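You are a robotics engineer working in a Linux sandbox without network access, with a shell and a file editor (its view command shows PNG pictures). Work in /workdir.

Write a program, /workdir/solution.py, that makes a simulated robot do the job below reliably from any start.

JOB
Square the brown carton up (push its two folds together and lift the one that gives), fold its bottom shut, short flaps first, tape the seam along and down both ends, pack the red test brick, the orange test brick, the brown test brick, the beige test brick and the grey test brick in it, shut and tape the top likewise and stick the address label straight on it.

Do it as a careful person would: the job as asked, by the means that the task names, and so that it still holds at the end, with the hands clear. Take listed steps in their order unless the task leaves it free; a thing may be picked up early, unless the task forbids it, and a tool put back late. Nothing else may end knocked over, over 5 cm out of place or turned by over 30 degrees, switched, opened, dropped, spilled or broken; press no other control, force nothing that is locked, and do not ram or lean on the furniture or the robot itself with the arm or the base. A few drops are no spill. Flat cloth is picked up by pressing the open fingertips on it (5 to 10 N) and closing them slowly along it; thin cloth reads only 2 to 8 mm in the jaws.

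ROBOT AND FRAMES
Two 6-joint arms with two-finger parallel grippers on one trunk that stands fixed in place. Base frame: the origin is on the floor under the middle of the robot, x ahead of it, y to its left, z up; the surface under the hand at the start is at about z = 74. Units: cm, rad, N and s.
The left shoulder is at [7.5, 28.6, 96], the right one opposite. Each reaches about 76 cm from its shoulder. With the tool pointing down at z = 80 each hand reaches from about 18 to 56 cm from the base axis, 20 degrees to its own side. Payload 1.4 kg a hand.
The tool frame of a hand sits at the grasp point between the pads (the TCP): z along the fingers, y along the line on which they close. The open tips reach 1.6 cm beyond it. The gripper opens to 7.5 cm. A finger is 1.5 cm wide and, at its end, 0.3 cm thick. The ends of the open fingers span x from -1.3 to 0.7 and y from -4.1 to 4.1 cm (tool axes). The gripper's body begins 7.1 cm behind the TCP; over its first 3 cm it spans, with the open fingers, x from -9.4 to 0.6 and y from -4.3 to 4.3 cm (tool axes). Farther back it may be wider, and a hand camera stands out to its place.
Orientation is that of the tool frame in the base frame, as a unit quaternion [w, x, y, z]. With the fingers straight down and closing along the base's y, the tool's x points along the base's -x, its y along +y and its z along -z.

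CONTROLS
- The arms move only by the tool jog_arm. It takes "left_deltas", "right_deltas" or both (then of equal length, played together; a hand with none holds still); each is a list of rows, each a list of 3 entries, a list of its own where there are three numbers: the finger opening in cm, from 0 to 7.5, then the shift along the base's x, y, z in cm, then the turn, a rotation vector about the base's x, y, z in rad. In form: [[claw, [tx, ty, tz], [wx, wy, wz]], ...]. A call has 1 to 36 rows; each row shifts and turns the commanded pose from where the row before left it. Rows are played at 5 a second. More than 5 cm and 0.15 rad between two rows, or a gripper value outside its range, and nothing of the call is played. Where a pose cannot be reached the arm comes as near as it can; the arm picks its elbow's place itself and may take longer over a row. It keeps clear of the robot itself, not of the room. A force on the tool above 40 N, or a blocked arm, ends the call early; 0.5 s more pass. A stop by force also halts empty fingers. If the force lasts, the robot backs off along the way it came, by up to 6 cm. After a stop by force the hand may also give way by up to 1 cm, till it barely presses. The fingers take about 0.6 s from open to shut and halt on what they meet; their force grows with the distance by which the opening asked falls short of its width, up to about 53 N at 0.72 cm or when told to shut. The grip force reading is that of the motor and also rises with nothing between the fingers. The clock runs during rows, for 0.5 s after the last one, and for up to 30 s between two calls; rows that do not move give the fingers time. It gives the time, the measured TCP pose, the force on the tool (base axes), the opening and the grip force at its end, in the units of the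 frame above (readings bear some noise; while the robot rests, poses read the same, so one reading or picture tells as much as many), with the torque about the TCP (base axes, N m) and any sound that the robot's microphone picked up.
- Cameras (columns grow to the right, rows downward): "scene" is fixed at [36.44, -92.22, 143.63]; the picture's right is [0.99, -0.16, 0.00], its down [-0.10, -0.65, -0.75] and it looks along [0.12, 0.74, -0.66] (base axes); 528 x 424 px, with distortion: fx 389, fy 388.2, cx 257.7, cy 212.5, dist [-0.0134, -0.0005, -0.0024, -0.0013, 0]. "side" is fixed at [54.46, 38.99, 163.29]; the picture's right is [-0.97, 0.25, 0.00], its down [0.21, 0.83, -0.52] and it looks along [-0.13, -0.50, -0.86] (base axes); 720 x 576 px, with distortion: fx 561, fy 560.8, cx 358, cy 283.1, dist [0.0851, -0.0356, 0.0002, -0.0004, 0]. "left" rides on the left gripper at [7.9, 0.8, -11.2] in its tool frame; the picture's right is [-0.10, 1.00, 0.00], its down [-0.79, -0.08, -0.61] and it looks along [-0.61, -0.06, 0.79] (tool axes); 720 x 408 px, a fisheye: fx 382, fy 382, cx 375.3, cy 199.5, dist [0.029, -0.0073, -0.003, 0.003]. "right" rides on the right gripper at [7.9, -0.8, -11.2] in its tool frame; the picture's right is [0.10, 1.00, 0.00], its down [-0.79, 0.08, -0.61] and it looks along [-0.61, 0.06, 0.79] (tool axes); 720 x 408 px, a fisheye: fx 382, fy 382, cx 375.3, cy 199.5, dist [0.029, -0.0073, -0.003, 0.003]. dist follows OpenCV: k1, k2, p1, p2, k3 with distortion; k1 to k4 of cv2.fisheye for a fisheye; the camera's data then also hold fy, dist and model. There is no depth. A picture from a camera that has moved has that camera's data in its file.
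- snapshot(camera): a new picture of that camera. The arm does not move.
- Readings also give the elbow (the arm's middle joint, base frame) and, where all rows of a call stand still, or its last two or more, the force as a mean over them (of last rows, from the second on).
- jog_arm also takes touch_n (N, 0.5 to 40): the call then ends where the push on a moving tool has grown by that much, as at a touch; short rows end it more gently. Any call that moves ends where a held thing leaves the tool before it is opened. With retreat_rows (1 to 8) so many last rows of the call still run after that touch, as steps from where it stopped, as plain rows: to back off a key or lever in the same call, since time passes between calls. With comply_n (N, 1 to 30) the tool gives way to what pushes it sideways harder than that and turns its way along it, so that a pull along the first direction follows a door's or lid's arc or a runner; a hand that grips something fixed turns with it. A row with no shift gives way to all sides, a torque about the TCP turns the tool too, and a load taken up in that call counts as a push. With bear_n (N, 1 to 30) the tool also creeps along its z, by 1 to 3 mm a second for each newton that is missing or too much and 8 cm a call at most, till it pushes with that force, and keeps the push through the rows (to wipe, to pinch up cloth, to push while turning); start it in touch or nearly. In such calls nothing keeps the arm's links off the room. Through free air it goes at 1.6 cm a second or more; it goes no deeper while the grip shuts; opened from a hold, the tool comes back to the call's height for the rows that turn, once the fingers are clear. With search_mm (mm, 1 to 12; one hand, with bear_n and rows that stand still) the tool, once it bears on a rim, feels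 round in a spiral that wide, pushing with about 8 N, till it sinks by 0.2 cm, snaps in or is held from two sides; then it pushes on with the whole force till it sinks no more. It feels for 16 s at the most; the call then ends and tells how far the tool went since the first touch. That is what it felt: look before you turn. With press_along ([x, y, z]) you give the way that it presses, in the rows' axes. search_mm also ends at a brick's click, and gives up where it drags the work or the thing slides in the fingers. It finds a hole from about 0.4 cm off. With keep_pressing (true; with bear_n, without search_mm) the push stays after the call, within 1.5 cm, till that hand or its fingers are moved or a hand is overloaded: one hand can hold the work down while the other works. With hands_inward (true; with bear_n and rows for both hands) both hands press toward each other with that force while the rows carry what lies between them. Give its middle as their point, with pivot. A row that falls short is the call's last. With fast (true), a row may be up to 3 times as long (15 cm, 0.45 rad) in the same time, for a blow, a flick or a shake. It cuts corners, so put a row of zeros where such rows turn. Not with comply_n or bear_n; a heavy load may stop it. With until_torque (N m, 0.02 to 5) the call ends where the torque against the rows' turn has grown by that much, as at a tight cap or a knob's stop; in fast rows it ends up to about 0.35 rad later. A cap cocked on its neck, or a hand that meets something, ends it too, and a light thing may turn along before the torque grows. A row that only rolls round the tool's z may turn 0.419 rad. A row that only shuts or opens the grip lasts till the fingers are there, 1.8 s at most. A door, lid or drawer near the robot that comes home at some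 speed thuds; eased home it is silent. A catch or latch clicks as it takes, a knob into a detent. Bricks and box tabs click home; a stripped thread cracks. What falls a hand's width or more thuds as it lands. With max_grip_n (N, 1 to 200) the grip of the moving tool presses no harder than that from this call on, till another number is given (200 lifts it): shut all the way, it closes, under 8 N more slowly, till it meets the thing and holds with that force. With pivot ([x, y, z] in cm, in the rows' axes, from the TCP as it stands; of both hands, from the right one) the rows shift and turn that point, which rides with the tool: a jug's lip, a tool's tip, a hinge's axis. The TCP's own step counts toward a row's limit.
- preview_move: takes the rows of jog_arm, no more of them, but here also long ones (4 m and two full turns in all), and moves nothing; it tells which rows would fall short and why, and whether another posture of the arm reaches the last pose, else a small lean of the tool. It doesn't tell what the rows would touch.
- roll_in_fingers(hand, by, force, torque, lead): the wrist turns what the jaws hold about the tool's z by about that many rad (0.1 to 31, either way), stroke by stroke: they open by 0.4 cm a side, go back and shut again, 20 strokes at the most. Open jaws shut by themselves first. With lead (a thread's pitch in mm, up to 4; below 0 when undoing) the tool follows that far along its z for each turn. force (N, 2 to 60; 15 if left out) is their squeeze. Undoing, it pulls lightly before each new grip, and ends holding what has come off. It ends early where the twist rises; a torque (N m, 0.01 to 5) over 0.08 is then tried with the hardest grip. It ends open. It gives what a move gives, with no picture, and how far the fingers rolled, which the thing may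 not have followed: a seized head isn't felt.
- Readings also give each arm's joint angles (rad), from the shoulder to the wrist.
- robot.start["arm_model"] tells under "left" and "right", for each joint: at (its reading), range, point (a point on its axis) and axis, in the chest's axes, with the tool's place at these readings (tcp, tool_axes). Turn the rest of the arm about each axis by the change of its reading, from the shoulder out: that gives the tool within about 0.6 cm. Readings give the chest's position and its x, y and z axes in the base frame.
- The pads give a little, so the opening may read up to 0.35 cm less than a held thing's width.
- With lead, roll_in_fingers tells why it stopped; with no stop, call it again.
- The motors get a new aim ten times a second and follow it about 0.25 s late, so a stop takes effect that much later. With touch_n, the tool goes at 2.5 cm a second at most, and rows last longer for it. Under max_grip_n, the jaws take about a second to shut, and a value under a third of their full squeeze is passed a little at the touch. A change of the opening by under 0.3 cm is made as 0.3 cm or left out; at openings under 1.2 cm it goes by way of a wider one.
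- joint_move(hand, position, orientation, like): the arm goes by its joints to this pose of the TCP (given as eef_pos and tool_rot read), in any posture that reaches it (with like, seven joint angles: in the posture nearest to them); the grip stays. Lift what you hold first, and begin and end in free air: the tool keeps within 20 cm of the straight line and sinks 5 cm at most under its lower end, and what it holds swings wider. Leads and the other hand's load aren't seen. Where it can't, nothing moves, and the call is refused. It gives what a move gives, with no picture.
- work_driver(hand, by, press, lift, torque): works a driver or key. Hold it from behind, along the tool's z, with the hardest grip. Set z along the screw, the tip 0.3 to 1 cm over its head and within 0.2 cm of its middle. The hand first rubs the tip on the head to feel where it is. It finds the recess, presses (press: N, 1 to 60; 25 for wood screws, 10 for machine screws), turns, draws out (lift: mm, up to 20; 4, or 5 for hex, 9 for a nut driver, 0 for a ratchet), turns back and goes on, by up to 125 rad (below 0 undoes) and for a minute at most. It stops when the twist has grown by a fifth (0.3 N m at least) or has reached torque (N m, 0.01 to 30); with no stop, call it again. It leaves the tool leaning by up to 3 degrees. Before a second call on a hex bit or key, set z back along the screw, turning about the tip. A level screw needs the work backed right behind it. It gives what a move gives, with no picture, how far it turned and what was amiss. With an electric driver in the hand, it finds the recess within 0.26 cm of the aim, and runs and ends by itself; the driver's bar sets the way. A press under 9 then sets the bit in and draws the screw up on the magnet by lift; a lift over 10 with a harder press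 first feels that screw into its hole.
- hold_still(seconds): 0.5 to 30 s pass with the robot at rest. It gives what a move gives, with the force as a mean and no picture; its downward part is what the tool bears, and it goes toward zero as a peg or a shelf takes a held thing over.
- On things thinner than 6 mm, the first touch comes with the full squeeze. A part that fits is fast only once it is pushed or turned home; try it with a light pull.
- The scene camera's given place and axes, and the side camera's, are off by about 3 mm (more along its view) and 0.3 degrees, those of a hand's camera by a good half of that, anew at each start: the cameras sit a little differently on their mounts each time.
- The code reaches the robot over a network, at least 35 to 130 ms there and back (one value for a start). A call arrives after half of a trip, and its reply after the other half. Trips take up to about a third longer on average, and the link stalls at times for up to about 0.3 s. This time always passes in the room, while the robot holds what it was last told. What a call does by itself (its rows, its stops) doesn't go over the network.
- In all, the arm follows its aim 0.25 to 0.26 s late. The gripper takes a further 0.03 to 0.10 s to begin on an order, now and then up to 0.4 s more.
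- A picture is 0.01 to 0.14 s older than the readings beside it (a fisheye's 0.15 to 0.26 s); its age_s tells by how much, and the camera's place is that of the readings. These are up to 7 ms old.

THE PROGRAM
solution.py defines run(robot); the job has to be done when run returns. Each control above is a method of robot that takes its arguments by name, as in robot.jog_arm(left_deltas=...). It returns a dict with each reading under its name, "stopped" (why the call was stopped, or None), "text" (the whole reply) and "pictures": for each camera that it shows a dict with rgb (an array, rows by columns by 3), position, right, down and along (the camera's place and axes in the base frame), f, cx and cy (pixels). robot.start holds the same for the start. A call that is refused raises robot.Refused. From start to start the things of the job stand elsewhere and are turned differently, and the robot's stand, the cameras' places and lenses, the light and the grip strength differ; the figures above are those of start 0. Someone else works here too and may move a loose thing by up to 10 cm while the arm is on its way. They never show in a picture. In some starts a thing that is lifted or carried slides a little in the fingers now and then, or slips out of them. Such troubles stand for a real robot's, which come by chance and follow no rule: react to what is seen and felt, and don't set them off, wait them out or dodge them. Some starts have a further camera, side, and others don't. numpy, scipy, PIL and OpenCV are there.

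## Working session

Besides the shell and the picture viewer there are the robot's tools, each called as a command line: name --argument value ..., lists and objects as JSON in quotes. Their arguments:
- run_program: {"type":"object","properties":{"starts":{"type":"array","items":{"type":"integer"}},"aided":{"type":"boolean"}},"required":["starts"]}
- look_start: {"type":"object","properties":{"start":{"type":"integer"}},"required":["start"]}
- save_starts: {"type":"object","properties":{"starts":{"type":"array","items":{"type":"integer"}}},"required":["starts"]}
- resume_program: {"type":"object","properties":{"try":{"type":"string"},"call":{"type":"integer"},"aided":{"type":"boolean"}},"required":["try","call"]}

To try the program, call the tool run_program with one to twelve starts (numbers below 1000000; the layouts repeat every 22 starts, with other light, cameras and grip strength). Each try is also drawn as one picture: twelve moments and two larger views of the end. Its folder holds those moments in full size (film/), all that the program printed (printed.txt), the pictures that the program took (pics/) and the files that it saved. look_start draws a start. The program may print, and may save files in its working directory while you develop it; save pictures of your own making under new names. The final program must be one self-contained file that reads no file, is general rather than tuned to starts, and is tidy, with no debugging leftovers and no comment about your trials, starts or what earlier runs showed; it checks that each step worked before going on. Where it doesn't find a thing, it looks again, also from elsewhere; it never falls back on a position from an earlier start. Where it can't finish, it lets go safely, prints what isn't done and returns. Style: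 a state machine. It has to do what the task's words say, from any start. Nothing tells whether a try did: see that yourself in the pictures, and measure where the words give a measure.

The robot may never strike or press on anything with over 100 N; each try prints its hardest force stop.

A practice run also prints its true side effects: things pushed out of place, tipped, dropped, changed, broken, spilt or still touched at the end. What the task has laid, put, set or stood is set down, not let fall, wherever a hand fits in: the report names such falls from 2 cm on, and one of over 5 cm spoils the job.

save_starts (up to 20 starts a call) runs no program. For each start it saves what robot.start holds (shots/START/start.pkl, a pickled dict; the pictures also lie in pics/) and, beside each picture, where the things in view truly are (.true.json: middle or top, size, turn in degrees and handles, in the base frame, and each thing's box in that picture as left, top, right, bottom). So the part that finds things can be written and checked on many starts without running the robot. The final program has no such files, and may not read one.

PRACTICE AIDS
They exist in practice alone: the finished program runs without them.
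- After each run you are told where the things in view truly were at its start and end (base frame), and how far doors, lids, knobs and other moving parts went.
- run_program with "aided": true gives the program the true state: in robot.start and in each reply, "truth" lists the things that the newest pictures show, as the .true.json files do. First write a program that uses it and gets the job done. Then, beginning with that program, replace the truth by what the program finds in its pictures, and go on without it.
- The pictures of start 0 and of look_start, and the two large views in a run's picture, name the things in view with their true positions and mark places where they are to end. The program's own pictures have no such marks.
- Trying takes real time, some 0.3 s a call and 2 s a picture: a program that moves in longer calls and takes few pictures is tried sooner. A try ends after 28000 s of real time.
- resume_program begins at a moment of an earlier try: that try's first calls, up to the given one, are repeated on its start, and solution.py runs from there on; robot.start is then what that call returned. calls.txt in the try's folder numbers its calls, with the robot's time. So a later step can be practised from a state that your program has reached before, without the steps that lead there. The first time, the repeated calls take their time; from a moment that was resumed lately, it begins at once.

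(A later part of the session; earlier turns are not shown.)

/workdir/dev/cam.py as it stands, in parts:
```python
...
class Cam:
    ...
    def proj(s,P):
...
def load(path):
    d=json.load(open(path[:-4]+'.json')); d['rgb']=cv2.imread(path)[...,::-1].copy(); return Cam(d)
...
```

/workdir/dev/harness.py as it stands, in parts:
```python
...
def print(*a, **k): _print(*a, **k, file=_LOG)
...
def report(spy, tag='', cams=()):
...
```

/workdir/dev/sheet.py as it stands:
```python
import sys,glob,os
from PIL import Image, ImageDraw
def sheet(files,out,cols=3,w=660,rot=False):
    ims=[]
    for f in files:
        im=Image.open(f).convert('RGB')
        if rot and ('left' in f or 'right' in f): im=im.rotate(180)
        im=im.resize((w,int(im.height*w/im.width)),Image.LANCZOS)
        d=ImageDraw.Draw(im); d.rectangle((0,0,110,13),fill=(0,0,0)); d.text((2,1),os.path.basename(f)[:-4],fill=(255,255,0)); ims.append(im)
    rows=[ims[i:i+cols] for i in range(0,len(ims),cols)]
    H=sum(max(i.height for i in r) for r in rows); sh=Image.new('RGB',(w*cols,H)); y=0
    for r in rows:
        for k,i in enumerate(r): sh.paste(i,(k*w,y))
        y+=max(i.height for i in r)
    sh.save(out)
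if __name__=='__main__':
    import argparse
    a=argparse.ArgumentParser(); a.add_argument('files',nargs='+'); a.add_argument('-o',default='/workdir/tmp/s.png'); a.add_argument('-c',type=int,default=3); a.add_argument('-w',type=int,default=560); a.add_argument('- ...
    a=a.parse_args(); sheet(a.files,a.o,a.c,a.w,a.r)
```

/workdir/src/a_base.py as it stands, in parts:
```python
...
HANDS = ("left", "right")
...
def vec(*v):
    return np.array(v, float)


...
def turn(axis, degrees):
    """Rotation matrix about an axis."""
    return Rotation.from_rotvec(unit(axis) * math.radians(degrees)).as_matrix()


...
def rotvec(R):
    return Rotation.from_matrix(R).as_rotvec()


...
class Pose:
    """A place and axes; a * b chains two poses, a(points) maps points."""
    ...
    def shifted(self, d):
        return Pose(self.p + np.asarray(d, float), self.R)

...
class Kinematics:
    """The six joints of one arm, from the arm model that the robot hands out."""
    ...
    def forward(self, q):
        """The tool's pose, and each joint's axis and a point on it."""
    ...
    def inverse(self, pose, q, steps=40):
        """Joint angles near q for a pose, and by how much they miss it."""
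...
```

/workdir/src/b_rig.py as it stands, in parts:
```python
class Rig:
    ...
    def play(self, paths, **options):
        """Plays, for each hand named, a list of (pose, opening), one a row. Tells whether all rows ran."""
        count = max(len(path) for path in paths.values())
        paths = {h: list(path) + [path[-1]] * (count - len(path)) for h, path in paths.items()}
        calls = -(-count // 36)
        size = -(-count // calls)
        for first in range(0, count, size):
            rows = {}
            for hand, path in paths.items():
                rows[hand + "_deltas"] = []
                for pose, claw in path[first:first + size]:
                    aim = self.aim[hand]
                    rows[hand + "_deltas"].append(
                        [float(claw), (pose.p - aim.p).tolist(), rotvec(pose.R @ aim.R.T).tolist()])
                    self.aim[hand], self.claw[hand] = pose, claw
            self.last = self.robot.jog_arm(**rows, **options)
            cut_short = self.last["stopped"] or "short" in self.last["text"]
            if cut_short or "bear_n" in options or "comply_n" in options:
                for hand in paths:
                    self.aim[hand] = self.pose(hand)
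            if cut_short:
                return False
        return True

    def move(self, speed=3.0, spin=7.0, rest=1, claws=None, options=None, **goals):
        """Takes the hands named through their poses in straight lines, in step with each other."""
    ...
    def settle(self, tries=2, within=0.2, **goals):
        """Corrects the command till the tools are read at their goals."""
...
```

View /workdir/tmp/s2.png

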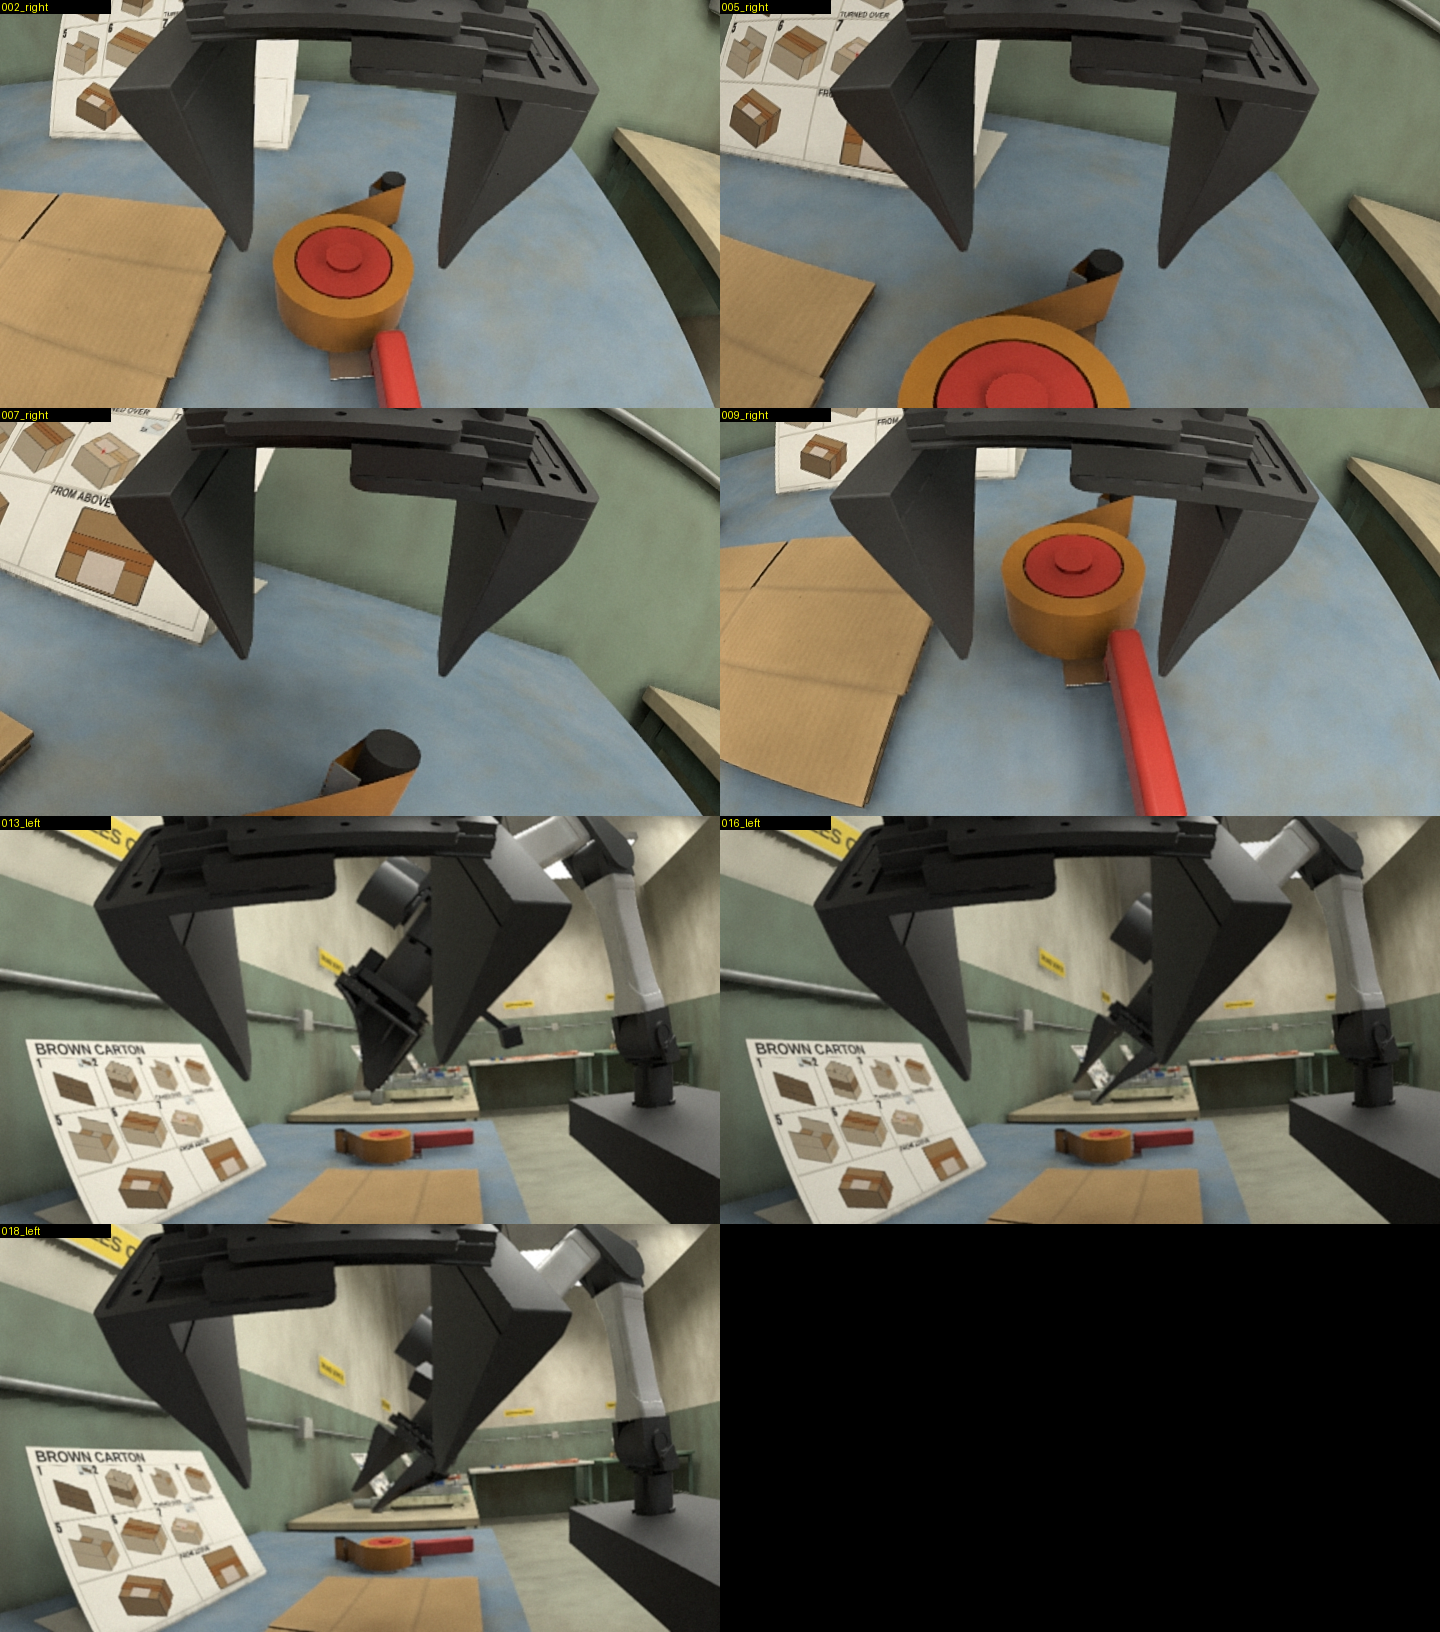

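```bash
cd /workdir; python3 - <<'E'
import sys; sys.path.insert(0,'dev')
from cam import *
from scipy.spatial.transform import Rotation as Rot
def frame(z,xh):
    z=np.array(z,float); z/=np.linalg.norm(z); x=np.array(xh,float); x-=z*(x@z); x/=np.linalg.norm(x); return np.c_[x,np.cross(z,x),z]
def planeview(c,o,a,b,ra,rb,res):
    A,B=np.meshgrid(np.arange(*ra,res),np.arange(*rb,res)); uv=c.proj(o+A[...,None]*a+B[...,None]*b).astype(np.float32)
    im=cv2.remap(c.rgb,uv[...,0],uv[...,1],cv2.INTER_CUBIC)
    im=(255*(im/255.)**.6).astype(np.uint8)
    for t in range(int(np.ceil(ra[0]/2)*2),int(ra[1])+1,2): k=int((t-ra[0])/res); cv2.line(im,(k,0),(k,im.shape[0]),(255,255,0) if t==0 else (0,160,255),1); cv2.putText(im,str(t),(k,10),0,.35,(255,0,0),1)
    for t in range(int(np.ceil(rb[0]/2)*2),int(rb[1])+1,2): k=int((t-rb[0])/res); cv2.line(im,(0,k),(im.shape[1],k),(255,255,0) if t==0 else (0,160,255),1); cv2.putText(im,str(t),(0,k),0,.35,(255,0,0),1)
    return im
P='runs/008_start4/pics/'
R=frame([1,0,-1],[-1,0,0]); a=planeview(load(P+'013_left.png'),np.array([44.4,-15.2,94.8])+R[:,1]*1.5,R[:,0],R[:,2],(-14,12),(-22,4),.045)
R=frame([1,0,-1],[0,1,0]); b=planeview(load(P+'016_left.png'),np.array([45,-15.1,94.5]),R[:,1],R[:,2],(-13,13),(-22,4),.045)
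c=cv2.imread('tmp/s.png')[...,::-1]; c=cv2.resize(c,None,fx=a.shape[0]/c.shape[0],fy=a.shape[0]/c.shape[0])[:a.shape[0]]
cv2.imwrite('tmp/s2.png',np.hstack([a,b,c[:,:700]])[...,::-1])
E
```

```text
(no output)
```

View /workdir/tmp/s2.png

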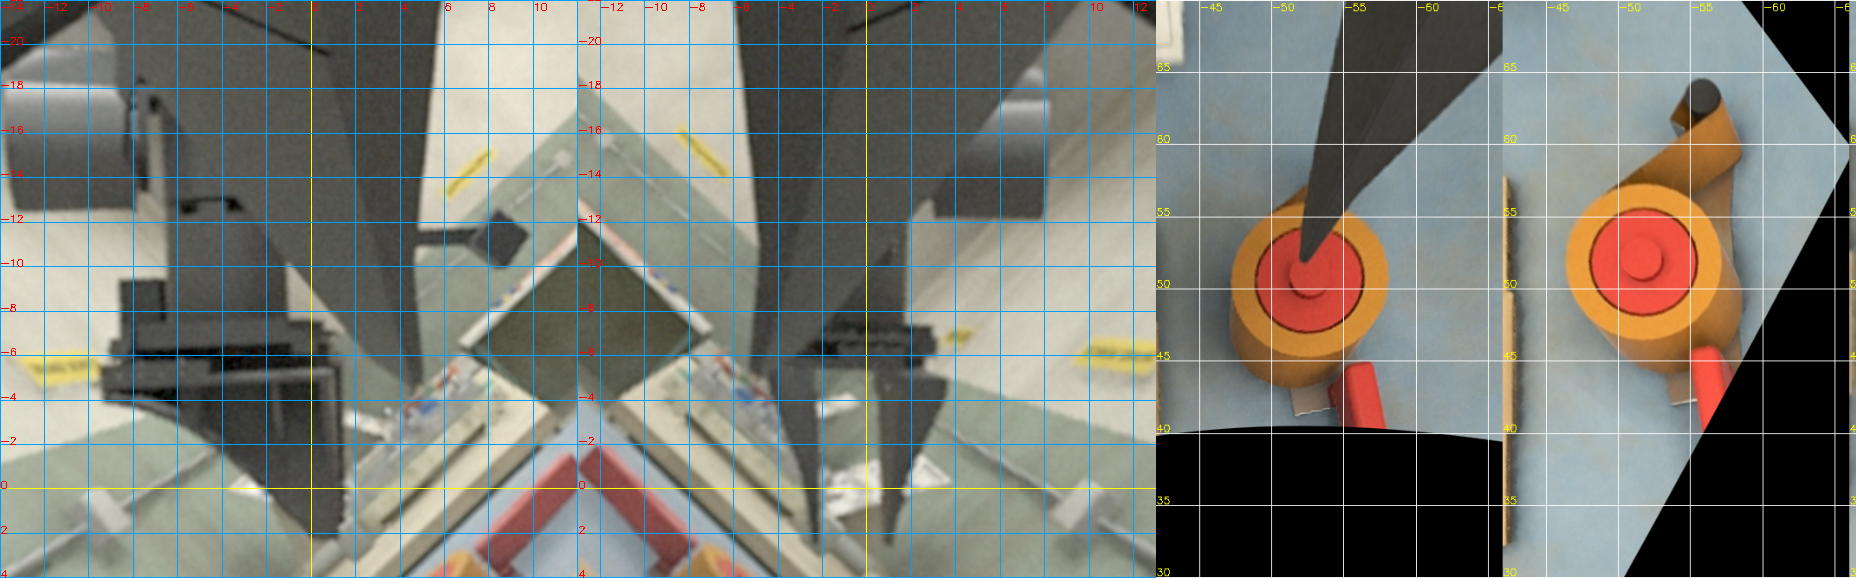

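```bash
cd /workdir; cat > dev/ident.py <<'E'
import pickle,glob,sys
exec(open('/workdir/src/a_base.py').read())
np.set_printoptions(precision=3,suppress=True,linewidth=160)
D=[];Tq=[]
for f in sys.argv[1:]:
    model,saved=pickle.load(open(f,'rb'))
    kin={h:Kinematics(model['arm_model'][h],np.array(model['chest position'])) for h in HANDS}
    seen=set()
    for n,s in saved.items():
        s=pickle.loads(s); r=s['last']
        if r['stopped'] or 'short' in r['text']: continue
        for h in HANDS:
            q=np.array(r[h+'_joint angles'])[Kinematics.JOINTS]
            if tuple(q) in seen: continue
            seen.add(tuple(q))
            qc,e=kin[h].inverse(Pose(*s['aim'][h]),q)
            P,a,p=kin[h].forward(q)
            F=np.array(r[h+'_wrist_force']);M=np.array(r[h+'_moment'])
            tau=np.cross(a,(P.p-p)/100)@F+a@M
            D.append(q-qc);Tq.append(tau)
            if len(sys.argv)==2: print(n,h[0],np.degrees(q-qc),tau, P.p-r[h+'_eef_pos'])
D=np.array(D);Tq=np.array(Tq)
for j in range(6):
    k=(D[:,j]@Tq[:,j])/(D[:,j]@D[:,j]); print(j,'kp',round(k,1),'res',np.std(Tq[:,j]-k*D[:,j]).round(2),'rms tau',np.sqrt(np.mean(Tq[:,j]**2)).round(2))
E
python3 dev/ident.py runs/007_start4/ckpt.pkl | head -14;python3 dev/ident.py runs/008_start4/ckpt.pkl
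```

```text
1 l [ -0.924 -15.16  -11.095  27.05   -0.706  -0.873] [-0.142  0.456  1.46   1.07   0.041 -0.201] [0.062 0.029 0.023]
1 r [ -0.143 -13.141 -12.198  24.808   0.398  -0.94 ] [ 0.87   0.696  2.067  1.496  0.062 -0.292] [0.024 0.002 0.013]
2 l [-0.642 -2.172 -0.679  2.2   -1.108 -0.822] [-0.269 -0.987 -0.566 -0.134 -0.108  0.036] [ 0.025  0.064 -0.005]
2 r [-0.101 -2.575  0.156  0.821  0.724 -0.208] [ 0.108 -1.055 -0.509  0.038 -0.154 -0.06 ] [ 0.04   0.023 -0.029]
3 l [-0.288 -0.716  0.389 -0.172 -0.534 -0.242] [-0.472 -1.448 -1.177 -0.447 -0.071  0.071] [ 0.013 -0.016  0.029]
3 r [-0.101 -1.297  0.183  0.319  0.492 -0.211] [-0.514 -0.565 -0.381 -0.09   0.21   0.005] [ 0.079 -0.026  0.041]
4 l [-0.289 -4.493  0.08   3.912 -0.533 -0.245] [-0.284 -0.125  0.253  0.235 -0.034 -0.053] [ 0.033 -0.031  0.057]
4 r [-0.101 -4.314 -0.019  3.654  0.495 -0.208] [-0.321 -0.868 -0.056  0.271  0.037 -0.06 ] [ 0.051 -0.004  0.053]
5 l [-2.646 -3.547  2.825 -2.403 -1.334 -1.804] [ 0.29  -1.62   0.089  0.384 -0.342 -0.169] [-0.035  0.003 -0.048]
5 r [-2.47  -1.804 -4.226  5.357 -0.449 -2.746] [-0.159 -3.318 -0.214  1.058 -0.211 -0.097] [ 0.05  -0.002  0.003]
6 l [-3.456 -3.97   3.007 -1.908 -0.79  -0.486] [-0.649 -1.057  0.716  0.621  0.019 -0.167] [-0.016  0.074 -0.012]
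6 r [-3.571 -0.915 -5.534  3.007 -0.351 -2.988] [-2.073 -4.944 -3.368 -0.937  0.291  0.138] [ 0.001  0.019 -0.053]
10 l [-0.054 -0.053 -0.025  0.045  0.03   0.025] [-0.457 -1.203  0.372  0.431 -0.041 -0.191] [0.05  0.048 0.047]
10 r [-0.263  3.698 -0.001 -3.518  0.182 -0.849] [-1.898 -3.158 -3.283 -1.47   0.544  0.088] [0.022 0.023 0.008]
1 l [-0.033 -0.058 -0.063  0.018  0.092 -0.028] [ 0.207  0.225  0.209 -0.067 -0.158  0.095] [0.029 0.019 0.047]
1 r [ 0.535 -0.917  1.175 -0.507  0.531  0.652] [ 0.218  0.444  1.757  1.413 -0.071  0.211] [0.009 0.032 0.011]
3 r [-0.225 -1.726  2.311 -1.041 -0.596 -0.152] [-0.173  2.631  4.853  3.943 -0.034  0.37 ] [ 0.036 -0.002  0.01 ]
5 r [-0.129 -1.581  1.731 -0.374 -0.35  -0.009] [-0.167  0.885  1.572  1.406  0.057  0.101] [ 0.032 -0.049  0.04 ]
7 r [ 0.179  1.118 -0.732 -0.154  0.386  0.34 ] [ 0.398 -0.51  -1.926 -1.581 -0.108 -0.071] [-0.002 -0.013  0.044]
9 r [ 0.127 -0.783  0.928  0.559 -0.249 -0.232] [-0.459  0.545  1.802  1.197  0.17  -0.176] [ 0.001  0.045 -0.006]
10 l [ 0.291 -0.693 -0.142  0.084  0.788  0.83 ] [ 0.32  -0.518 -0.418 -0.03  -0.19   0.101] [0.012 0.017 0.009]
10 r [ 0.127 -0.783  0.928  0.502 -0.249 -0.232] [ 0.048  0.502  1.446  0.973 -0.036 -0.145] [-0.     0.034 -0.024]
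12 r [-0.06   0.648 -0.003 -0.099  0.049 -0.36 ] [ 0.007  0.019 -1.109 -0.639  0.035  0.044] [0.026 0.021 0.023]
0 kp 31.8 res 0.23 rms tau 0.26
1 kp -43.6 res 0.61 rms tau 1.0
2 kp 97.8 res 0.67 rms tau 2.1
3 kp -106.8 res 1.29 rms tau 1.66
4 kp -9.5 res 0.08 rms tau 0.11
5 kp 7.5 res 0.16 rms tau 0.17
```

```bash
cd /workdir; python3 - <<'E'
s=open('src/b_rig.py').read()
s=s.replace("""            rows = {}
            for hand, path in paths.items():
                rows[hand + "_deltas"] = []
                for pose, claw in path[first:first + size]:
                    aim = self.aim[hand]
                    rows[hand + "_deltas"].append(
                        [float(claw), (pose.p - aim.p).tolist(), rotvec(pose.R @ aim.R.T).tolist()])
                    self.aim[hand], self.claw[hand] = pose, claw
            self.last = self.robot.jog_arm(**rows, **options)
""","""            parts = {h: path[first:first + size] for h, path in paths.items()}
            rows = {h + "_deltas": [[float(claw), (b.p - a.p).tolist(), rotvec(b.R @ a.R.T).tolist()]
                                    for a, (b, claw) in zip([self.aim[h]] + [p for p, _ in part], part)]
                    for h, part in parts.items()}
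            self.last = self.robot.jog_arm(**rows, **options)
            for hand, part in parts.items():
                self.aim[hand], self.claw[hand] = part[-1]
""")
open('src/b_rig.py','w').write(s)
E
cat > dev/common.py <<'E'


def tip(R, p):
    return Pose(np.array(p, float) - 1.6 * R[:, 2], R)
E
dev/x <<'E'

def experiment(spy, rig):
    xc,yA,yB=47,0.5,-40.5
    RL=frame([0.2,-0.45,-1],[-1,0,0]); RR=frame([0.2,0.42,-1],[-1,0,0])
    rig.move(left=tip(RL,[xc,yA+1.5,90]),right=tip(RR,[xc,yB-1.5,90]),claws={'left':0,'right':0})
    gl,gr=tip(RL,[xc,yA+1.2,76]),tip(RR,[xc,yB-1.2,76])
    rig.move(left=gl,right=gr); rig.settle(left=gl,right=gr)
    rig.move(left=rig.aim['left'].shifted([0,0,-3]),right=rig.aim['right'].shifted([0,0,-2.6]),speed=1,rest=2)
    rig.move(left=rig.aim['left'].shifted([0,-2,0]),right=rig.aim['right'].shifted([0,2,0]),speed=1,rest=2)
    rig.move(left=rig.aim['left'].shifted([0,-2,-.5]),right=rig.aim['right'].shifted([0,2,0]),speed=1,rest=2)
    report(spy,'pushed',['left','right'])
    a0=rig.aim['right']
    for d in ([0,1,1],[0,1.5,2.5],[0,2,4],[0,2.5,5.5],[0,3.5,7.5],[0,5,10],[0,7.5,12.5],[0,11,15],[0,15,16.5]):
        rig.move(right=a0.shifted(d),speed=.6,rest=2)
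        report(spy,'lift')
    report(spy,'end',['left','right','side'])
E
```

```text
built e5
```

run_program --starts '[4]' --aided true

```text
start 4: the program ran to its end; ended at 31 s after 21 calls; force stops 0; side effects: carton label feed is still touched; carton right is still touched; carton left is still touched; picture: runs/009_start4/film.png
truly, at the start (base frame, cm): brown carton middle [47.0, -11.5, 74.2], turned -90.0 degrees; test brick middle [41.1, 32.6, 75.6], turned -29.0 degrees; brown carton inside top [42.5, -11.5, 82.8], turned -90.0 degrees; test brick middle [56.7, 25.4, 75.6], turned 179.0 degrees; test brick middle [41.7, 8.1, 75.6], turned 173.0 degrees; test brick middle [36.0, 24.0, 75.6], turned 2.0 degrees; test brick middle [38.1, 16.0, 75.6], turned 20.0 degrees; address label middle [58.5, 13.0, 81.5], turned -90.0 degrees; brown carton left bottom flap middle [38.0, -8.0, 74.9], turned to 0.0 degrees (shut 90.0, open 0.0); brown carton front bottom flap middle [37.6, -11.5, 74.2], turned to 0.0 degrees (shut 90.0, open 0.0); brown carton left wall middle [47.0, -8.0, 74.9], turned to 2.0 degrees (shut 90.0, open 0.0); brown carton back bottom flap middle [37.6, -28.5, 75.2], turned to 0.0 degrees (shut 90.0, open 0.0); brown carton right bottom flap middle [38.0, -32.0, 74.5], turned to -0.0 degrees (shut 90.0, open 0.0); brown carton left top flap middle [56.0, -8.0, 74.9], turned to 0.0 degrees (shut 90.0, open 0.0); brown carton back wall middle [47.0, -28.5, 75.2], turned to 178.0 degrees (shut 90.0, open 0.0); label feeder middle [61.1, 13.0, 77.7], turned -90.0 degrees
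truly, at the end (base frame, cm): brown carton middle [48.5, -10.2, 79.1], turned -82.0 degrees; test brick middle [41.1, 32.6, 75.6], turned -29.0 degrees; brown carton inside top [43.5, -7.4, 87.0], turned -82.0 degrees; test brick middle [56.7, 25.4, 75.6], turned 179.0 degrees; test brick middle [41.7, 8.1, 75.6], turned 173.0 degrees; test brick middle [36.0, 24.0, 75.6], turned 2.0 degrees; test brick middle [38.1, 16.0, 75.6], turned 20.0 degrees; address label middle [58.5, 13.0, 81.5], turned -90.0 degrees; brown carton left wall middle [48.0, -6.8, 78.3], turned to 2.0 degrees (shut 90.0, open 0.0); brown carton right wall middle [51.1, -28.7, 87.8], turned to 2.0 degrees (shut 90.0, open 0.0); brown carton left top flap middle [56.9, -5.5, 78.3], turned to 0.0 degrees (shut 90.0, open 0.0); brown carton back wall middle [50.6, -25.2, 87.0], turned to 178.0 degrees (shut 90.0, open 0.0); brown carton right bottom flap middle [42.2, -29.9, 87.7], turned to -0.0 degrees (shut 90.0, open 0.0); brown carton right top flap middle [60.0, -27.4, 87.8], turned to -0.0 degrees (shut 90.0, open 0.0); brown carton left bottom flap middle [39.1, -8.1, 78.3], turned to 0.0 degrees (shut 90.0, open 0.0); brown carton front top flap middle [57.8, -8.9, 79.1], turned to 0.0 degrees (shut 90.0, open 0.0)
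truly, parts that move: brown carton left bottom flap turns from 90 (shut) to 0 (open) degrees: 0 at the start, 0 to 0 on the way, 0 at the end; brown carton front bottom flap turns from 90 (shut) to 0 (open) degrees: 0 at the start, 0 to 0 on the way, 0 at the end; brown carton left wall turns from 90 (shut) to 0 (open) degrees: 2 at the start, 2 to 2 on the way, 2 at the end; brown carton back bottom flap turns from 90 (shut) to 0 (open) degrees: 0 at the start, 0 to 0 on the way, 0 at the end; brown carton right bottom flap turns from 90 (shut) to 0 (open) degrees: -0 at the start, -0 to -0 on the way, -0 at the end; brown carton left top flap turns from 90 (shut) to 0 (open) degrees: 0 at the start, 0 to 0 on the way, 0 at the end; brown carton back wall turns from 90 (shut) to 0 (open) degrees: 178 at the start, 178 to 178 on the way, 178 at the end; brown carton right wall turns from 90 (shut) to 0 (open) degrees: 2 at the start, 2 to 2 on the way, 2 at the end
```

```bash
cd /workdir; D=$(dev/l); cut -c1-130 $D/log.txt; python3 dev/sheet.py -r -c 3 -w 450 $(ls $D/pics/*.png | tail -5)
```

```text
#1 t4 jog l p[46.6  3.2 91.7] F[-3.  2.  0.] w0.00 | r p[ 46.6 -42.6  91.7] F[-2.  2. -0.] w0.00 
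#2 t6 jog l p[47.1  2.6 78.3] F[0. 0. 2.] w0.00 | r p[ 46.7 -42.6  78.4] F[-2.  1.  3.] w0.00 
#3 t7 jog l p[46.7  2.4 77.3] F[1. 0. 3.] w0.00 | r p[ 46.6 -42.3  77.2] F[-6.  3.  2.] w0.00 
#4 t8 jog r p[ 46.6 -42.3  77.2] F[-4.  1.  1.] w0.00 
#5 t9 jog l p[46.8  2.3 76.2] F[-10.   5.  11.] w0.00 | r p[ 46.9 -42.4  75.3] F[-1. -1.  5.] w0.00 
#6 t11 jog l p[47.2  1.9 76. ] F[-12.  10.  12.] w0.00 | r p[ 47.  -42.2  75.3] F[ 4. -9.  5.] w0.00 
#7 t12 jog l p[47.6  0.7 75.6] F[-11.  13.  13.] w0.00 | r p[ 47.3 -41.1  75.4] F[  5. -10.   5.] w0.00 
   TRUE pushed kw 178; lbf 0; ltf 0; lw 2; rbf -0; rtf -0; rw 2; carton [47.0, -11.2, 74.2] yaw -90.0 tilt 0; pe gun [48.4, -53.6,
#10 t14 jog r p[ 47.3 -40.9  75.5] F[  6. -11.   2.] w0.00 
   TRUE lift kw 178; lbf 0; ltf 0; lw 2; rbf -0; rtf -0; rw 2; carton [47.0, -11.2, 74.2] yaw -90.0 tilt 0; pe gun [48.4, -53.6, 7
#11 t16 jog r p[ 47.1 -40.8  75.7] F[  5. -11.  -3.] w0.00 
   TRUE lift kw 178; lbf 0; ltf 0; lw 2; rbf -0; rtf -0; rw 2; carton [46.9, -11.2, 74.2] yaw -90.0 tilt 0; pe gun [48.4, -53.6, 7
#12 t18 jog r p[ 47.8 -40.7  77.1] F[  4. -10.  -3.] w0.00 
   TRUE lift kw 178; lbf 0; ltf 0; lw 2; rbf -0; rtf -0; rw 2; carton [47.1, -11.2, 74.6] yaw -89.0 tilt 2; pe gun [48.4, -53.6, 7
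#13 t19 jog r p[ 47.9 -40.5  78.6] F[  3. -11.  -3.] w0.00 
   TRUE lift kw 178; lbf 0; ltf 0; lw 2; rbf -0; rtf -0; rw 2; carton [47.2, -11.2, 75.0] yaw -89.0 tilt 4; pe gun [48.4, -53.6, 7
#14 t21 jog r p[ 48.1 -40.2  80.7] F[  1. -11.  -2.] w0.00 
   TRUE lift kw 178; lbf 0; ltf 0; lw 2; rbf -0; rtf -0; rw 2; carton [47.2, -11.1, 75.6] yaw -89.0 tilt 7; pe gun [48.4, -53.6, 7
#15 t23 jog r p[ 48.2 -39.6  83.3] F[  0. -12.  -1.] w0.00 
   TRUE lift kw 178; lbf 0; ltf 0; lw 2; rbf -0; rtf -0; rw 2; carton [47.3, -11.0, 76.4] yaw -88.0 tilt 11; pe gun [48.4, -53.6, 
#16 t25 jog r p[ 49.1 -38.7  86.3] F[  3. -17.   1.] w0.00 
   TRUE lift kw 178; ftf 0; lbf 0; ltf 0; lw 2; rbf -0; rtf -0; rw 2; carton [47.5, -10.9, 77.2] yaw -87.0 tilt 15
#17 t28 jog r p[ 50.5 -37.2  89.8] F[  3. -19.   4.] w0.00 
   TRUE lift kw 178; ftf 0; lbf 0; ltf 0; lw 2; rbf -0; rtf -0; rw 2; carton [48.0, -10.6, 78.2] yaw -85.0 tilt 20
#18 t31 jog r p[ 52.2 -35.4  92.8] F[  2. -23.   7.] w0.00 
   TRUE lift kw 178; ftf 0; lbf 0; ltf 0; lw 2; rbf -0; rtf -0; rw 2; carton [48.5, -10.2, 79.1] yaw -82.0 tilt 24
   TRUE end kw 178; ftf 0; lbf 0; ltf 0; lw 2; rbf -0; rtf -0; rw 2; carton [48.5, -10.2, 79.1] yaw -82.0 tilt 24
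```

View /workdir/tmp/s.png

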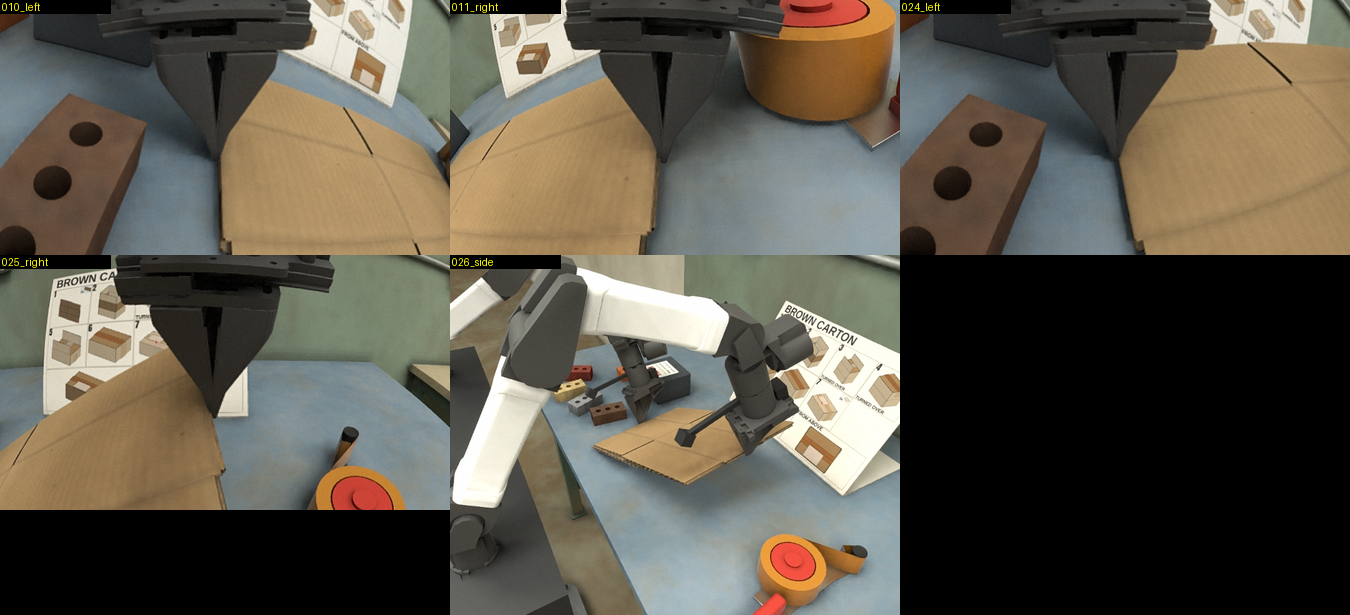

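```bash
cd /workdir; dev/x 9 11 <<'E'

def experiment(spy, rig):
    for i in range(7):
        rig.move(left=rig.aim['left'].shifted([0,-1.2,-.2]),right=rig.aim['right'].shifted([0,1.3,.15]),speed=.6,rest=3)
        report(spy,'push')
    report(spy,'end',['left','right','side'])
    for i in range(4):
        rig.move(right=rig.aim['right'].shifted([0,0,1]),speed=.6,rest=3)
        report(spy,'lift')
    report(spy,'end',['left','right','side'])
E
```

```text
built e6
```

resume_program --try "009_start4" --call 11 --aided true

```text
start 4: the program ran to its end; ended at 37 s after 17 calls; force stops 0; side effects: carton right is still touched; carton left is still touched; picture: runs/010_start4/film.png
truly, at the start (base frame, cm): brown carton middle [47.0, -11.5, 74.2], turned -90.0 degrees; test brick middle [41.1, 32.6, 75.6], turned -29.0 degrees; brown carton inside top [42.5, -11.5, 82.8], turned -90.0 degrees; test brick middle [56.7, 25.4, 75.6], turned 179.0 degrees; test brick middle [41.7, 8.1, 75.6], turned 173.0 degrees; test brick middle [36.0, 24.0, 75.6], turned 2.0 degrees; test brick middle [38.1, 16.0, 75.6], turned 20.0 degrees; address label middle [58.5, 13.0, 81.5], turned -90.0 degrees; brown carton left bottom flap middle [38.0, -8.0, 74.9], turned to 0.0 degrees (shut 90.0, open 0.0); brown carton front bottom flap middle [37.6, -11.5, 74.2], turned to 0.0 degrees (shut 90.0, open 0.0); brown carton left wall middle [47.0, -8.0, 74.9], turned to 2.0 degrees (shut 90.0, open 0.0); brown carton back bottom flap middle [37.6, -28.5, 75.2], turned to 0.0 degrees (shut 90.0, open 0.0); brown carton right bottom flap middle [38.0, -32.0, 74.5], turned to -0.0 degrees (shut 90.0, open 0.0); brown carton left top flap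 middle [56.0, -8.0, 74.9], turned to 0.0 degrees (shut 90.0, open 0.0); brown carton back wall middle [47.0, -28.5, 75.2], turned to 178.0 degrees (shut 90.0, open 0.0); label feeder middle [61.1, 13.0, 77.7], turned -90.0 degrees
truly, at the end (base frame, cm): brown carton middle [47.8, -11.4, 74.2], turned -86.0 degrees; brown carton inside top [43.4, -11.7, 82.8], turned -86.0 degrees; test brick middle [56.7, 25.4, 75.6], turned 179.0 degrees; test brick middle [41.7, 8.1, 75.6], turned 173.0 degrees; test brick middle [36.0, 24.0, 75.6], turned 2.0 degrees; test brick middle [38.1, 16.0, 75.6], turned 20.0 degrees; address label middle [58.5, 13.0, 81.5], turned -90.0 degrees; brown carton left wall middle [47.5, -7.2, 77.7], turned to 21.9 degrees (shut 90.0, open 0.0); brown carton right wall middle [49.2, -31.3, 77.4], turned to 21.9 degrees (shut 90.0, open 0.0); brown carton left top flap middle [56.5, -6.5, 77.7], turned to 0.0 degrees (shut 90.0, open 0.0); brown carton back wall middle [48.9, -27.1, 80.9], turned to 158.1 degrees (shut 90.0, open 0.0); brown carton right top flap middle [58.2, -30.6, 77.4], turned to -0.0 degrees (shut 90.0, open 0.0); brown carton right bottom flap middle [40.2, -31.9, 77.4], turned to -0.0 degrees (shut 90.0, open 0.0); brown carton left bottom flap middle [38.5, -7.8, 77.7], turned to 0.0 degrees (shut 90.0, open 0.0); red tape gun middle [48.4, -53.6, 76.9], turned 10.0 degrees; brown carton front top flap middle [57.2, -10.7, 74.2], turned to 0.1 degrees (shut 90.0, open 0.0)
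truly, parts that move: brown carton left bottom flap turns from 90 (shut) to 0 (open) degrees: 0 at the start, 0 to 0 on the way, 0 at the end; brown carton front bottom flap turns from 90 (shut) to 0 (open) degrees: 0 at the start, 0 to 0 on the way, 0 at the end; brown carton left wall turns from 90 (shut) to 0 (open) degrees: 2 at the start, 2 to 21.9 on the way, 21.9 at the end; brown carton back bottom flap turns from 90 (shut) to 0 (open) degrees: 0 at the start, 0 to 0 on the way, 0 at the end; brown carton right bottom flap turns from 90 (shut) to 0 (open) degrees: -0 at the start, -0 to -0 on the way, -0 at the end; brown carton left top flap turns from 90 (shut) to 0 (open) degrees: 0 at the start, 0 to 0 on the way, 0 at the end; brown carton back wall turns from 90 (shut) to 0 (open) degrees: 178 at the start, 158.1 to 178 on the way, 158.1 at the end; brown carton right wall turns from 90 (shut) to 0 (open) degrees: 2 at the start, 2 to 21.9 on the way, 21.9 at the end
```

```bash
cd /workdir; D=$(dev/l); cut -c1-130 $D/log.txt; python3 dev/sheet.py -r -c 3 -w 450 $(ls $D/pics/*.png | tail -6)
```

```text
#12 t18 jog l p[47.6  0.6 75.6] F[-8. 16. 15.] w0.00 | r p[ 47.6 -40.6  75.8] F[  6. -13.  -3.] w0.00 
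   TRUE push kw 178; lbf 0; ltf 0; lw 2; rbf -0; rtf -0; rw 2; carton [47.1, -11.2, 74.2] yaw -89.0 tilt 0; pe gun [48.4, -53.6, 7
#13 t20 jog l p[47.6  0.5 75.7] F[-8. 18. 17.] w0.00 | r p[ 47.9 -40.5  76. ] F[  4. -14.  -2.] w0.00 
   TRUE push kw 178; lbf 0; ltf 0; lw 2; rbf -0; rtf -0; rw 2; carton [47.2, -11.2, 74.2] yaw -89.0 tilt 0; pe gun [48.4, -53.6, 7
#14 t22 jog l p[47.6  0.3 75.6] F[-8. 20. 18.] w0.00 | r p[ 48.1 -40.3  76.1] F[  5. -17.  -2.] w0.00 
   TRUE push kw 178; lbf 0; ltf 0; lw 2; rbf -0; rtf -0; rw 2; carton [47.2, -11.2, 74.2] yaw -89.0 tilt 0; pe gun [48.4, -53.6, 7
#15 t23 jog l p[47.6  0.2 75.7] F[-8. 22. 20.] w0.00 | r p[ 48.4 -40.1  76.3] F[  6. -19.  -2.] w0.00 
   TRUE push kw 178; lbf 0; ltf 0; lw 2; rbf -0; rtf -0; rw 2; carton [47.3, -11.2, 74.3] yaw -88.0 tilt 1; pe gun [48.4, -53.6, 7
#16 t26 jog l p[47.6  0.  75.6] F[-8. 23. 22.] w0.00 | r p[ 48.8 -40.   76.5] F[  6. -21.  -2.] w0.00 
   TRUE push kw 178; lbf 0; ltf 0; lw 2; rbf -0; rtf -0; rw 2; carton [47.4, -11.2, 74.3] yaw -88.0 tilt 1; pe gun [48.4, -53.6, 7
#17 t27 jog l p[47.6 -0.1 75.7] F[-8. 25. 23.] w0.00 | r p[ 49.2 -39.8  76.9] F[  5. -23.  -1.] w0.00 
   TRUE push kw 175; lbf 0; ltf 0; lw 5; rbf -0; rtf -0; rw 5; carton [47.5, -11.3, 74.2] yaw -87.0 tilt 0; pe gun [48.4, -53.6, 7
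#18 t29 jog l p[47.6 -0.2 75.7] F[-8. 26. 25.] w0.00 | r p[ 49.6 -39.7  77.2] F[  3. -24.  -1.] w0.00 
   TRUE push kw 174; lbf 0; ltf 0; lw 6; rbf -0; rtf -0; rw 6; carton [47.6, -11.3, 74.2] yaw -87.0 tilt 0; pe gun [48.4, -53.6, 7
   TRUE end kw 174; lbf 0; ltf 0; lw 6; rbf -0; rtf -0; rw 6; carton [47.6, -11.3, 74.2] yaw -87.0 tilt 0; pe gun [48.4, -53.6, 76
#22 t31 jog r p[ 49.7 -39.5  78.2] F[  2. -23.  -2.] w0.00 
   TRUE lift kw 171; lbf 0; ltf 0; lw 9; rbf -0; rtf -0; rw 9; carton [47.7, -11.3, 74.2] yaw -86.0 tilt 0; pe gun [48.4, -53.6, 7
#23 t33 jog r p[ 49.9 -39.4  79.3] F[  0. -22.  -0.] w0.00 
   TRUE lift kw 167; lbf 0; ltf 0; lw 13; rbf -0; rtf -0; rw 13; carton [47.7, -11.3, 74.2] yaw -86.0 tilt 0; pe gun [48.4, -53.6,
#24 t35 jog r p[ 49.9 -39.   80.5] F[  1. -21.   1.] w0.00 
   TRUE lift kw 163; lbf 0; ltf 0; lw 17; rbf -0; rtf -0; rw 17; carton [47.8, -11.3, 74.2] yaw -86.0 tilt 0; pe gun [48.4, -53.6,
#25 t36 jog r p[ 50.  -38.7  81.7] F[  0. -20.   2.] w0.00 
   TRUE lift kw 158; lbf 0; ltf 0; lw 22; rbf -0; rtf -0; rw 22; carton [47.8, -11.4, 74.2] yaw -86.0 tilt 0; pe gun [48.4, -53.6,
   TRUE end kw 158; lbf 0; ltf 0; lw 22; rbf -0; rtf -0; rw 22; carton [47.8, -11.4, 74.2] yaw -86.0 tilt 0; pe gun [48.4, -53.6, 
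```

```bash
cd /workdir; dev/x 10 25 <<'E'

def experiment(spy, rig):
    print(rig.aim['left'].p, rig.aim['right'].p)
    u=turn(Z,4)@Y
    C=vec(48.6,-23.3,74.3); RR=rig.aim['right'].R; RL=rig.aim['left'].R
    A=rig.pose('left').p
    def B(th,off):
        t=math.radians(th); p=C+16.3*(-math.cos(t)*u+math.sin(t)*Z)+0.6*(-math.sin(t)*u-math.cos(t)*Z)
        return tip(RR,p+off*u)
    for th,off,lo in ((26,7,8),(35,5,6),(45,4,5),(60,3,4),(75,3,4),(85,3,4)):
        rig.move(right=B(th,off),left=Pose(A+[0,-lo,-2],RL),speed=1,rest=2)
        report(spy,'arc %d'%th)
    report(spy,'end',['left','right','side'])
    for th in (70,55,40,25):
        rig.move(right=B(th,0),speed=1,rest=4)
        report(spy,'back %d'%th)
    report(spy,'end',['side'])
E
```

```text
built e7
```

resume_program --try "010_start4" --call 25 --aided true

```text
start 4: the program ran to its end; ended at 58 s after 14 calls; force stops 0; side effects: carton label feed is still touched; carton right is still touched; carton left is still touched; picture: runs/011_start4/film.png
truly, at the start (base frame, cm): brown carton middle [47.0, -11.5, 74.2], turned -90.0 degrees; test brick middle [41.1, 32.6, 75.6], turned -29.0 degrees; brown carton inside top [42.5, -11.5, 82.8], turned -90.0 degrees; test brick middle [56.7, 25.4, 75.6], turned 179.0 degrees; test brick middle [41.7, 8.1, 75.6], turned 173.0 degrees; test brick middle [36.0, 24.0, 75.6], turned 2.0 degrees; test brick middle [38.1, 16.0, 75.6], turned 20.0 degrees; address label middle [58.5, 13.0, 81.5], turned -90.0 degrees; brown carton left bottom flap middle [38.0, -8.0, 74.9], turned to 0.0 degrees (shut 90.0, open 0.0); brown carton front bottom flap middle [37.6, -11.5, 74.2], turned to 0.0 degrees (shut 90.0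, open 0.0); brown carton left wall middle [47.0, -8.0, 74.9], turned to 2.0 degrees (shut 90.0, open 0.0); brown carton back bottom flap middle [37.6, -28.5, 75.2], turned to 0.0 degrees (shut 90.0, open 0.0); brown carton right bottom flap middle [38.0, -32.0, 74.5], turned to -0.0 degrees (shut 90.0, open 0.0); brown carton left top flap middle [56.0, -8.0, 74.9], turned to 0.0 degrees (shut 90.0, open 0.0); brown carton back wall middle [47.0, -28.5, 75.2], turned to 178.0 degrees (shut 90.0, open 0.0); label feeder middle [61.1, 13.0, 77.7], turned -90.0 degrees
truly, at the end (base frame, cm): test brick middle [41.1, 32.6, 75.6], turned -29.0 degrees; brown carton inside top [43.1, -11.6, 82.8], turned -87.0 degrees; test brick middle [56.7, 25.4, 75.6], turned 179.0 degrees; test brick middle [41.7, 8.1, 75.6], turned 173.0 degrees; test brick middle [36.0, 24.0, 75.6], turned 2.0 degrees; test brick middle [38.1, 16.0, 75.6], turned 20.0 degrees; address label middle [58.5, 13.0, 81.5], turned -90.0 degrees; brown carton left wall middle [47.3, -6.7, 78.6], turned to 28.7 degrees (shut 90.0, open 0.0); brown carton right wall middle [48.5, -30.9, 78.3], turned to 28.7 degrees (shut 90.0, open 0.0); brown carton left top flap middle [56.3, -6.3, 78.6], turned to 0.0 degrees (shut 90.0, open 0.0); brown carton right top flap middle [57.5, -30.4, 78.3], turned to -0.0 degrees (shut 90.0, open 0.0); brown carton back wall middle [48.3, -26.2, 82.7], turned to 151.3 degrees (shut 90.0, open 0.0); brown carton right bottom flap middle [39.5, -31.3, 78.3], turned to -0.0 degrees (shut 90.0, open 0.0); brown carton left bottom flap middle [38.3, -7.2, 78.6], turned to 0.0 degrees (shut 90.0, open 0.0); red tape gun middle [48.4, -53.6, 76.9], turned 10.0 degrees; brown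 carton front top flap middle [56.9, -10.9, 74.2], turned to 0.1 degrees (shut 90.0, open 0.0)
truly, parts that move: brown carton left bottom flap turns from 90 (shut) to 0 (open) degrees: 0 at the start, 0 to 0 on the way, 0 at the end; brown carton front bottom flap turns from 90 (shut) to 0 (open) degrees: 0 at the start, 0 to 0 on the way, 0 at the end; brown carton left wall turns from 90 (shut) to 0 (open) degrees: 2 at the start, 2 to 82.5 on the way, 28.7 at the end; brown carton back bottom flap turns from 90 (shut) to 0 (open) degrees: 0 at the start, 0 to 0 on the way, 0 at the end; brown carton right bottom flap turns from 90 (shut) to 0 (open) degrees: -0 at the start, -0 to -0 on the way, -0 at the end; brown carton left top flap turns from 90 (shut) to 0 (open) degrees: 0 at the start, 0 to 0 on the way, 0 at the end; brown carton back wall turns from 90 (shut) to 0 (open) degrees: 178 at the start, 97.5 to 178 on the way, 151.3 at the end; brown carton right wall turns from 90 (shut) to 0 (open) degrees: 2 at the start, 2 to 82.5 on the way, 28.7 at the end
```

```bash
cd /workdir; D=$(dev/l); cut -c1-130 $D/log.txt; python3 dev/sheet.py -r -c 2 -w 560 $(ls $D/pics/*.png | tail -4)
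```

```text
[ 46.29 -10.34  71.65] [ 46.79 -27.41  81.69]
#26 t38 jog l p[47.8  0.  75.7] F[ 6. 10. 17.] w0.00 | r p[ 51.3 -38.4  83.4] F[-7. -8.  3.] w0.00 
   TRUE arc 26 kw 151; ftf 0; lbf 0; ltf 0; lw 29; rbf -0; rtf -0; rw 29; carton [48.3, -11.4, 74.2] yaw -84.0 tilt 0
#27 t40 jog l p[47.8  0.2 75.7] F[ 5. 10. 16.] w0.00 | r p[ 51.2 -37.5  85.1] F[-2. -6.  1.] w0.00 
   TRUE arc 35 kw 144; ftf 0; lbf 0; ltf 0; lw 36; rbf -0; rtf -0; rw 36; carton [48.3, -11.4, 74.2] yaw -84.0 tilt 0
#28 t42 jog l p[47.8  0.4 75.7] F[ 5.  8. 15.] w0.00 | r p[ 50.8 -36.4  86.6] F[ 2. -9.  0.] w0.00 
   TRUE arc 45 kw 138; ftf 0; lbf 0; ltf 0; lw 42; rbf -0; rtf -0; rw 42; carton [48.2, -11.4, 74.2] yaw -84.0 tilt 0
#29 t43 jog l p[47.8  0.4 75.7] F[ 5.  8. 14.] w0.00 | r p[ 49.9 -31.4  89.7] F[ 4. -4.  1.] w0.00 
   TRUE arc 60 kw 115; ftf 0; lbf 0; ltf 0; lw 65; rbf -0; rtf -0; rw 65; carton [48.0, -11.5, 74.3] yaw -85.0 tilt 0
#30 t45 jog l p[47.8  0.4 75.7] F[ 3.  8. 14.] w0.00 | r p[ 48.9 -26.9  90.5] F[ 3. -3. -1.] w0.00 
   TRUE arc 75 kw 100; ftf 0; lbf 0; ltf 0; lw 80; rbf -0; rtf -0; rw 80; carton [47.8, -11.5, 74.5] yaw -86.0 tilt 1
#31 t47 jog l p[47.8  0.4 75.7] F[ 3.  9. 14.] w0.00 | r p[ 48.9 -25.9  91.1] F[ 7. -7.  1.] w0.00 
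   TRUE arc 85 kw 98; ftf 0; lbf 0; ltf 0; lw 82; rbf -0; rtf -0; rw 82; carton [47.7, -11.8, 74.6] yaw -86.0 tilt 2
   TRUE end ktf 0; kw 98; ftf 0; lbf 0; ltf 0; lw 82; rbf -0; rtf -0; rw 82; carton [47.7, -11.8, 74.6] yaw -86.0 tilt 2
#35 t50 jog r p[ 48.8 -30.4  91. ] F[-8.  2. -2.] w0.00 
   TRUE back 70 ktf 0; kw 117; ftf 0; lbf 0; ltf 0; lw 63; rbf -0; rtf -0; rw 63; carton [47.6, -11.5, 75.2] yaw -87.0 tilt 5
#36 t53 jog r p[ 49.1 -34.   88.9] F[-7.  2. -2.] w0.00 
   TRUE back 55 ktf 0; kw 127; ftf 0; lbf 0; ltf 0; lw 53; rbf -0; rtf -0; rw 53; carton [47.6, -11.5, 74.7] yaw -87.0 tilt 3
#37 t55 jog r p[ 48.9 -37.   86.1] F[-7.  3.  0.] w0.00 
   TRUE back 40 ktf 0; kw 137; ftf 0; lbf 0; ltf 0; lw 43; rbf -0; rtf -0; rw 43; carton [47.5, -11.4, 74.2] yaw -87.0 tilt 0
#38 t58 jog r p[ 49.1 -39.3  82.6] F[-7.  3.  1.] w0.00 
   TRUE back 25 kw 151; ftf 0; lbf 0; ltf 0; lw 29; rbf -0; rtf -0; rw 29; carton [47.5, -11.4, 74.2] yaw -87.0 tilt 0; pe gun [48
   TRUE end kw 151; lbf 0; ltf 0; lw 29; rbf -0; rtf -0; rw 29; carton [47.5, -11.4, 74.2] yaw -87.0 tilt 0; pe gun [48.4, -53.6, 
```

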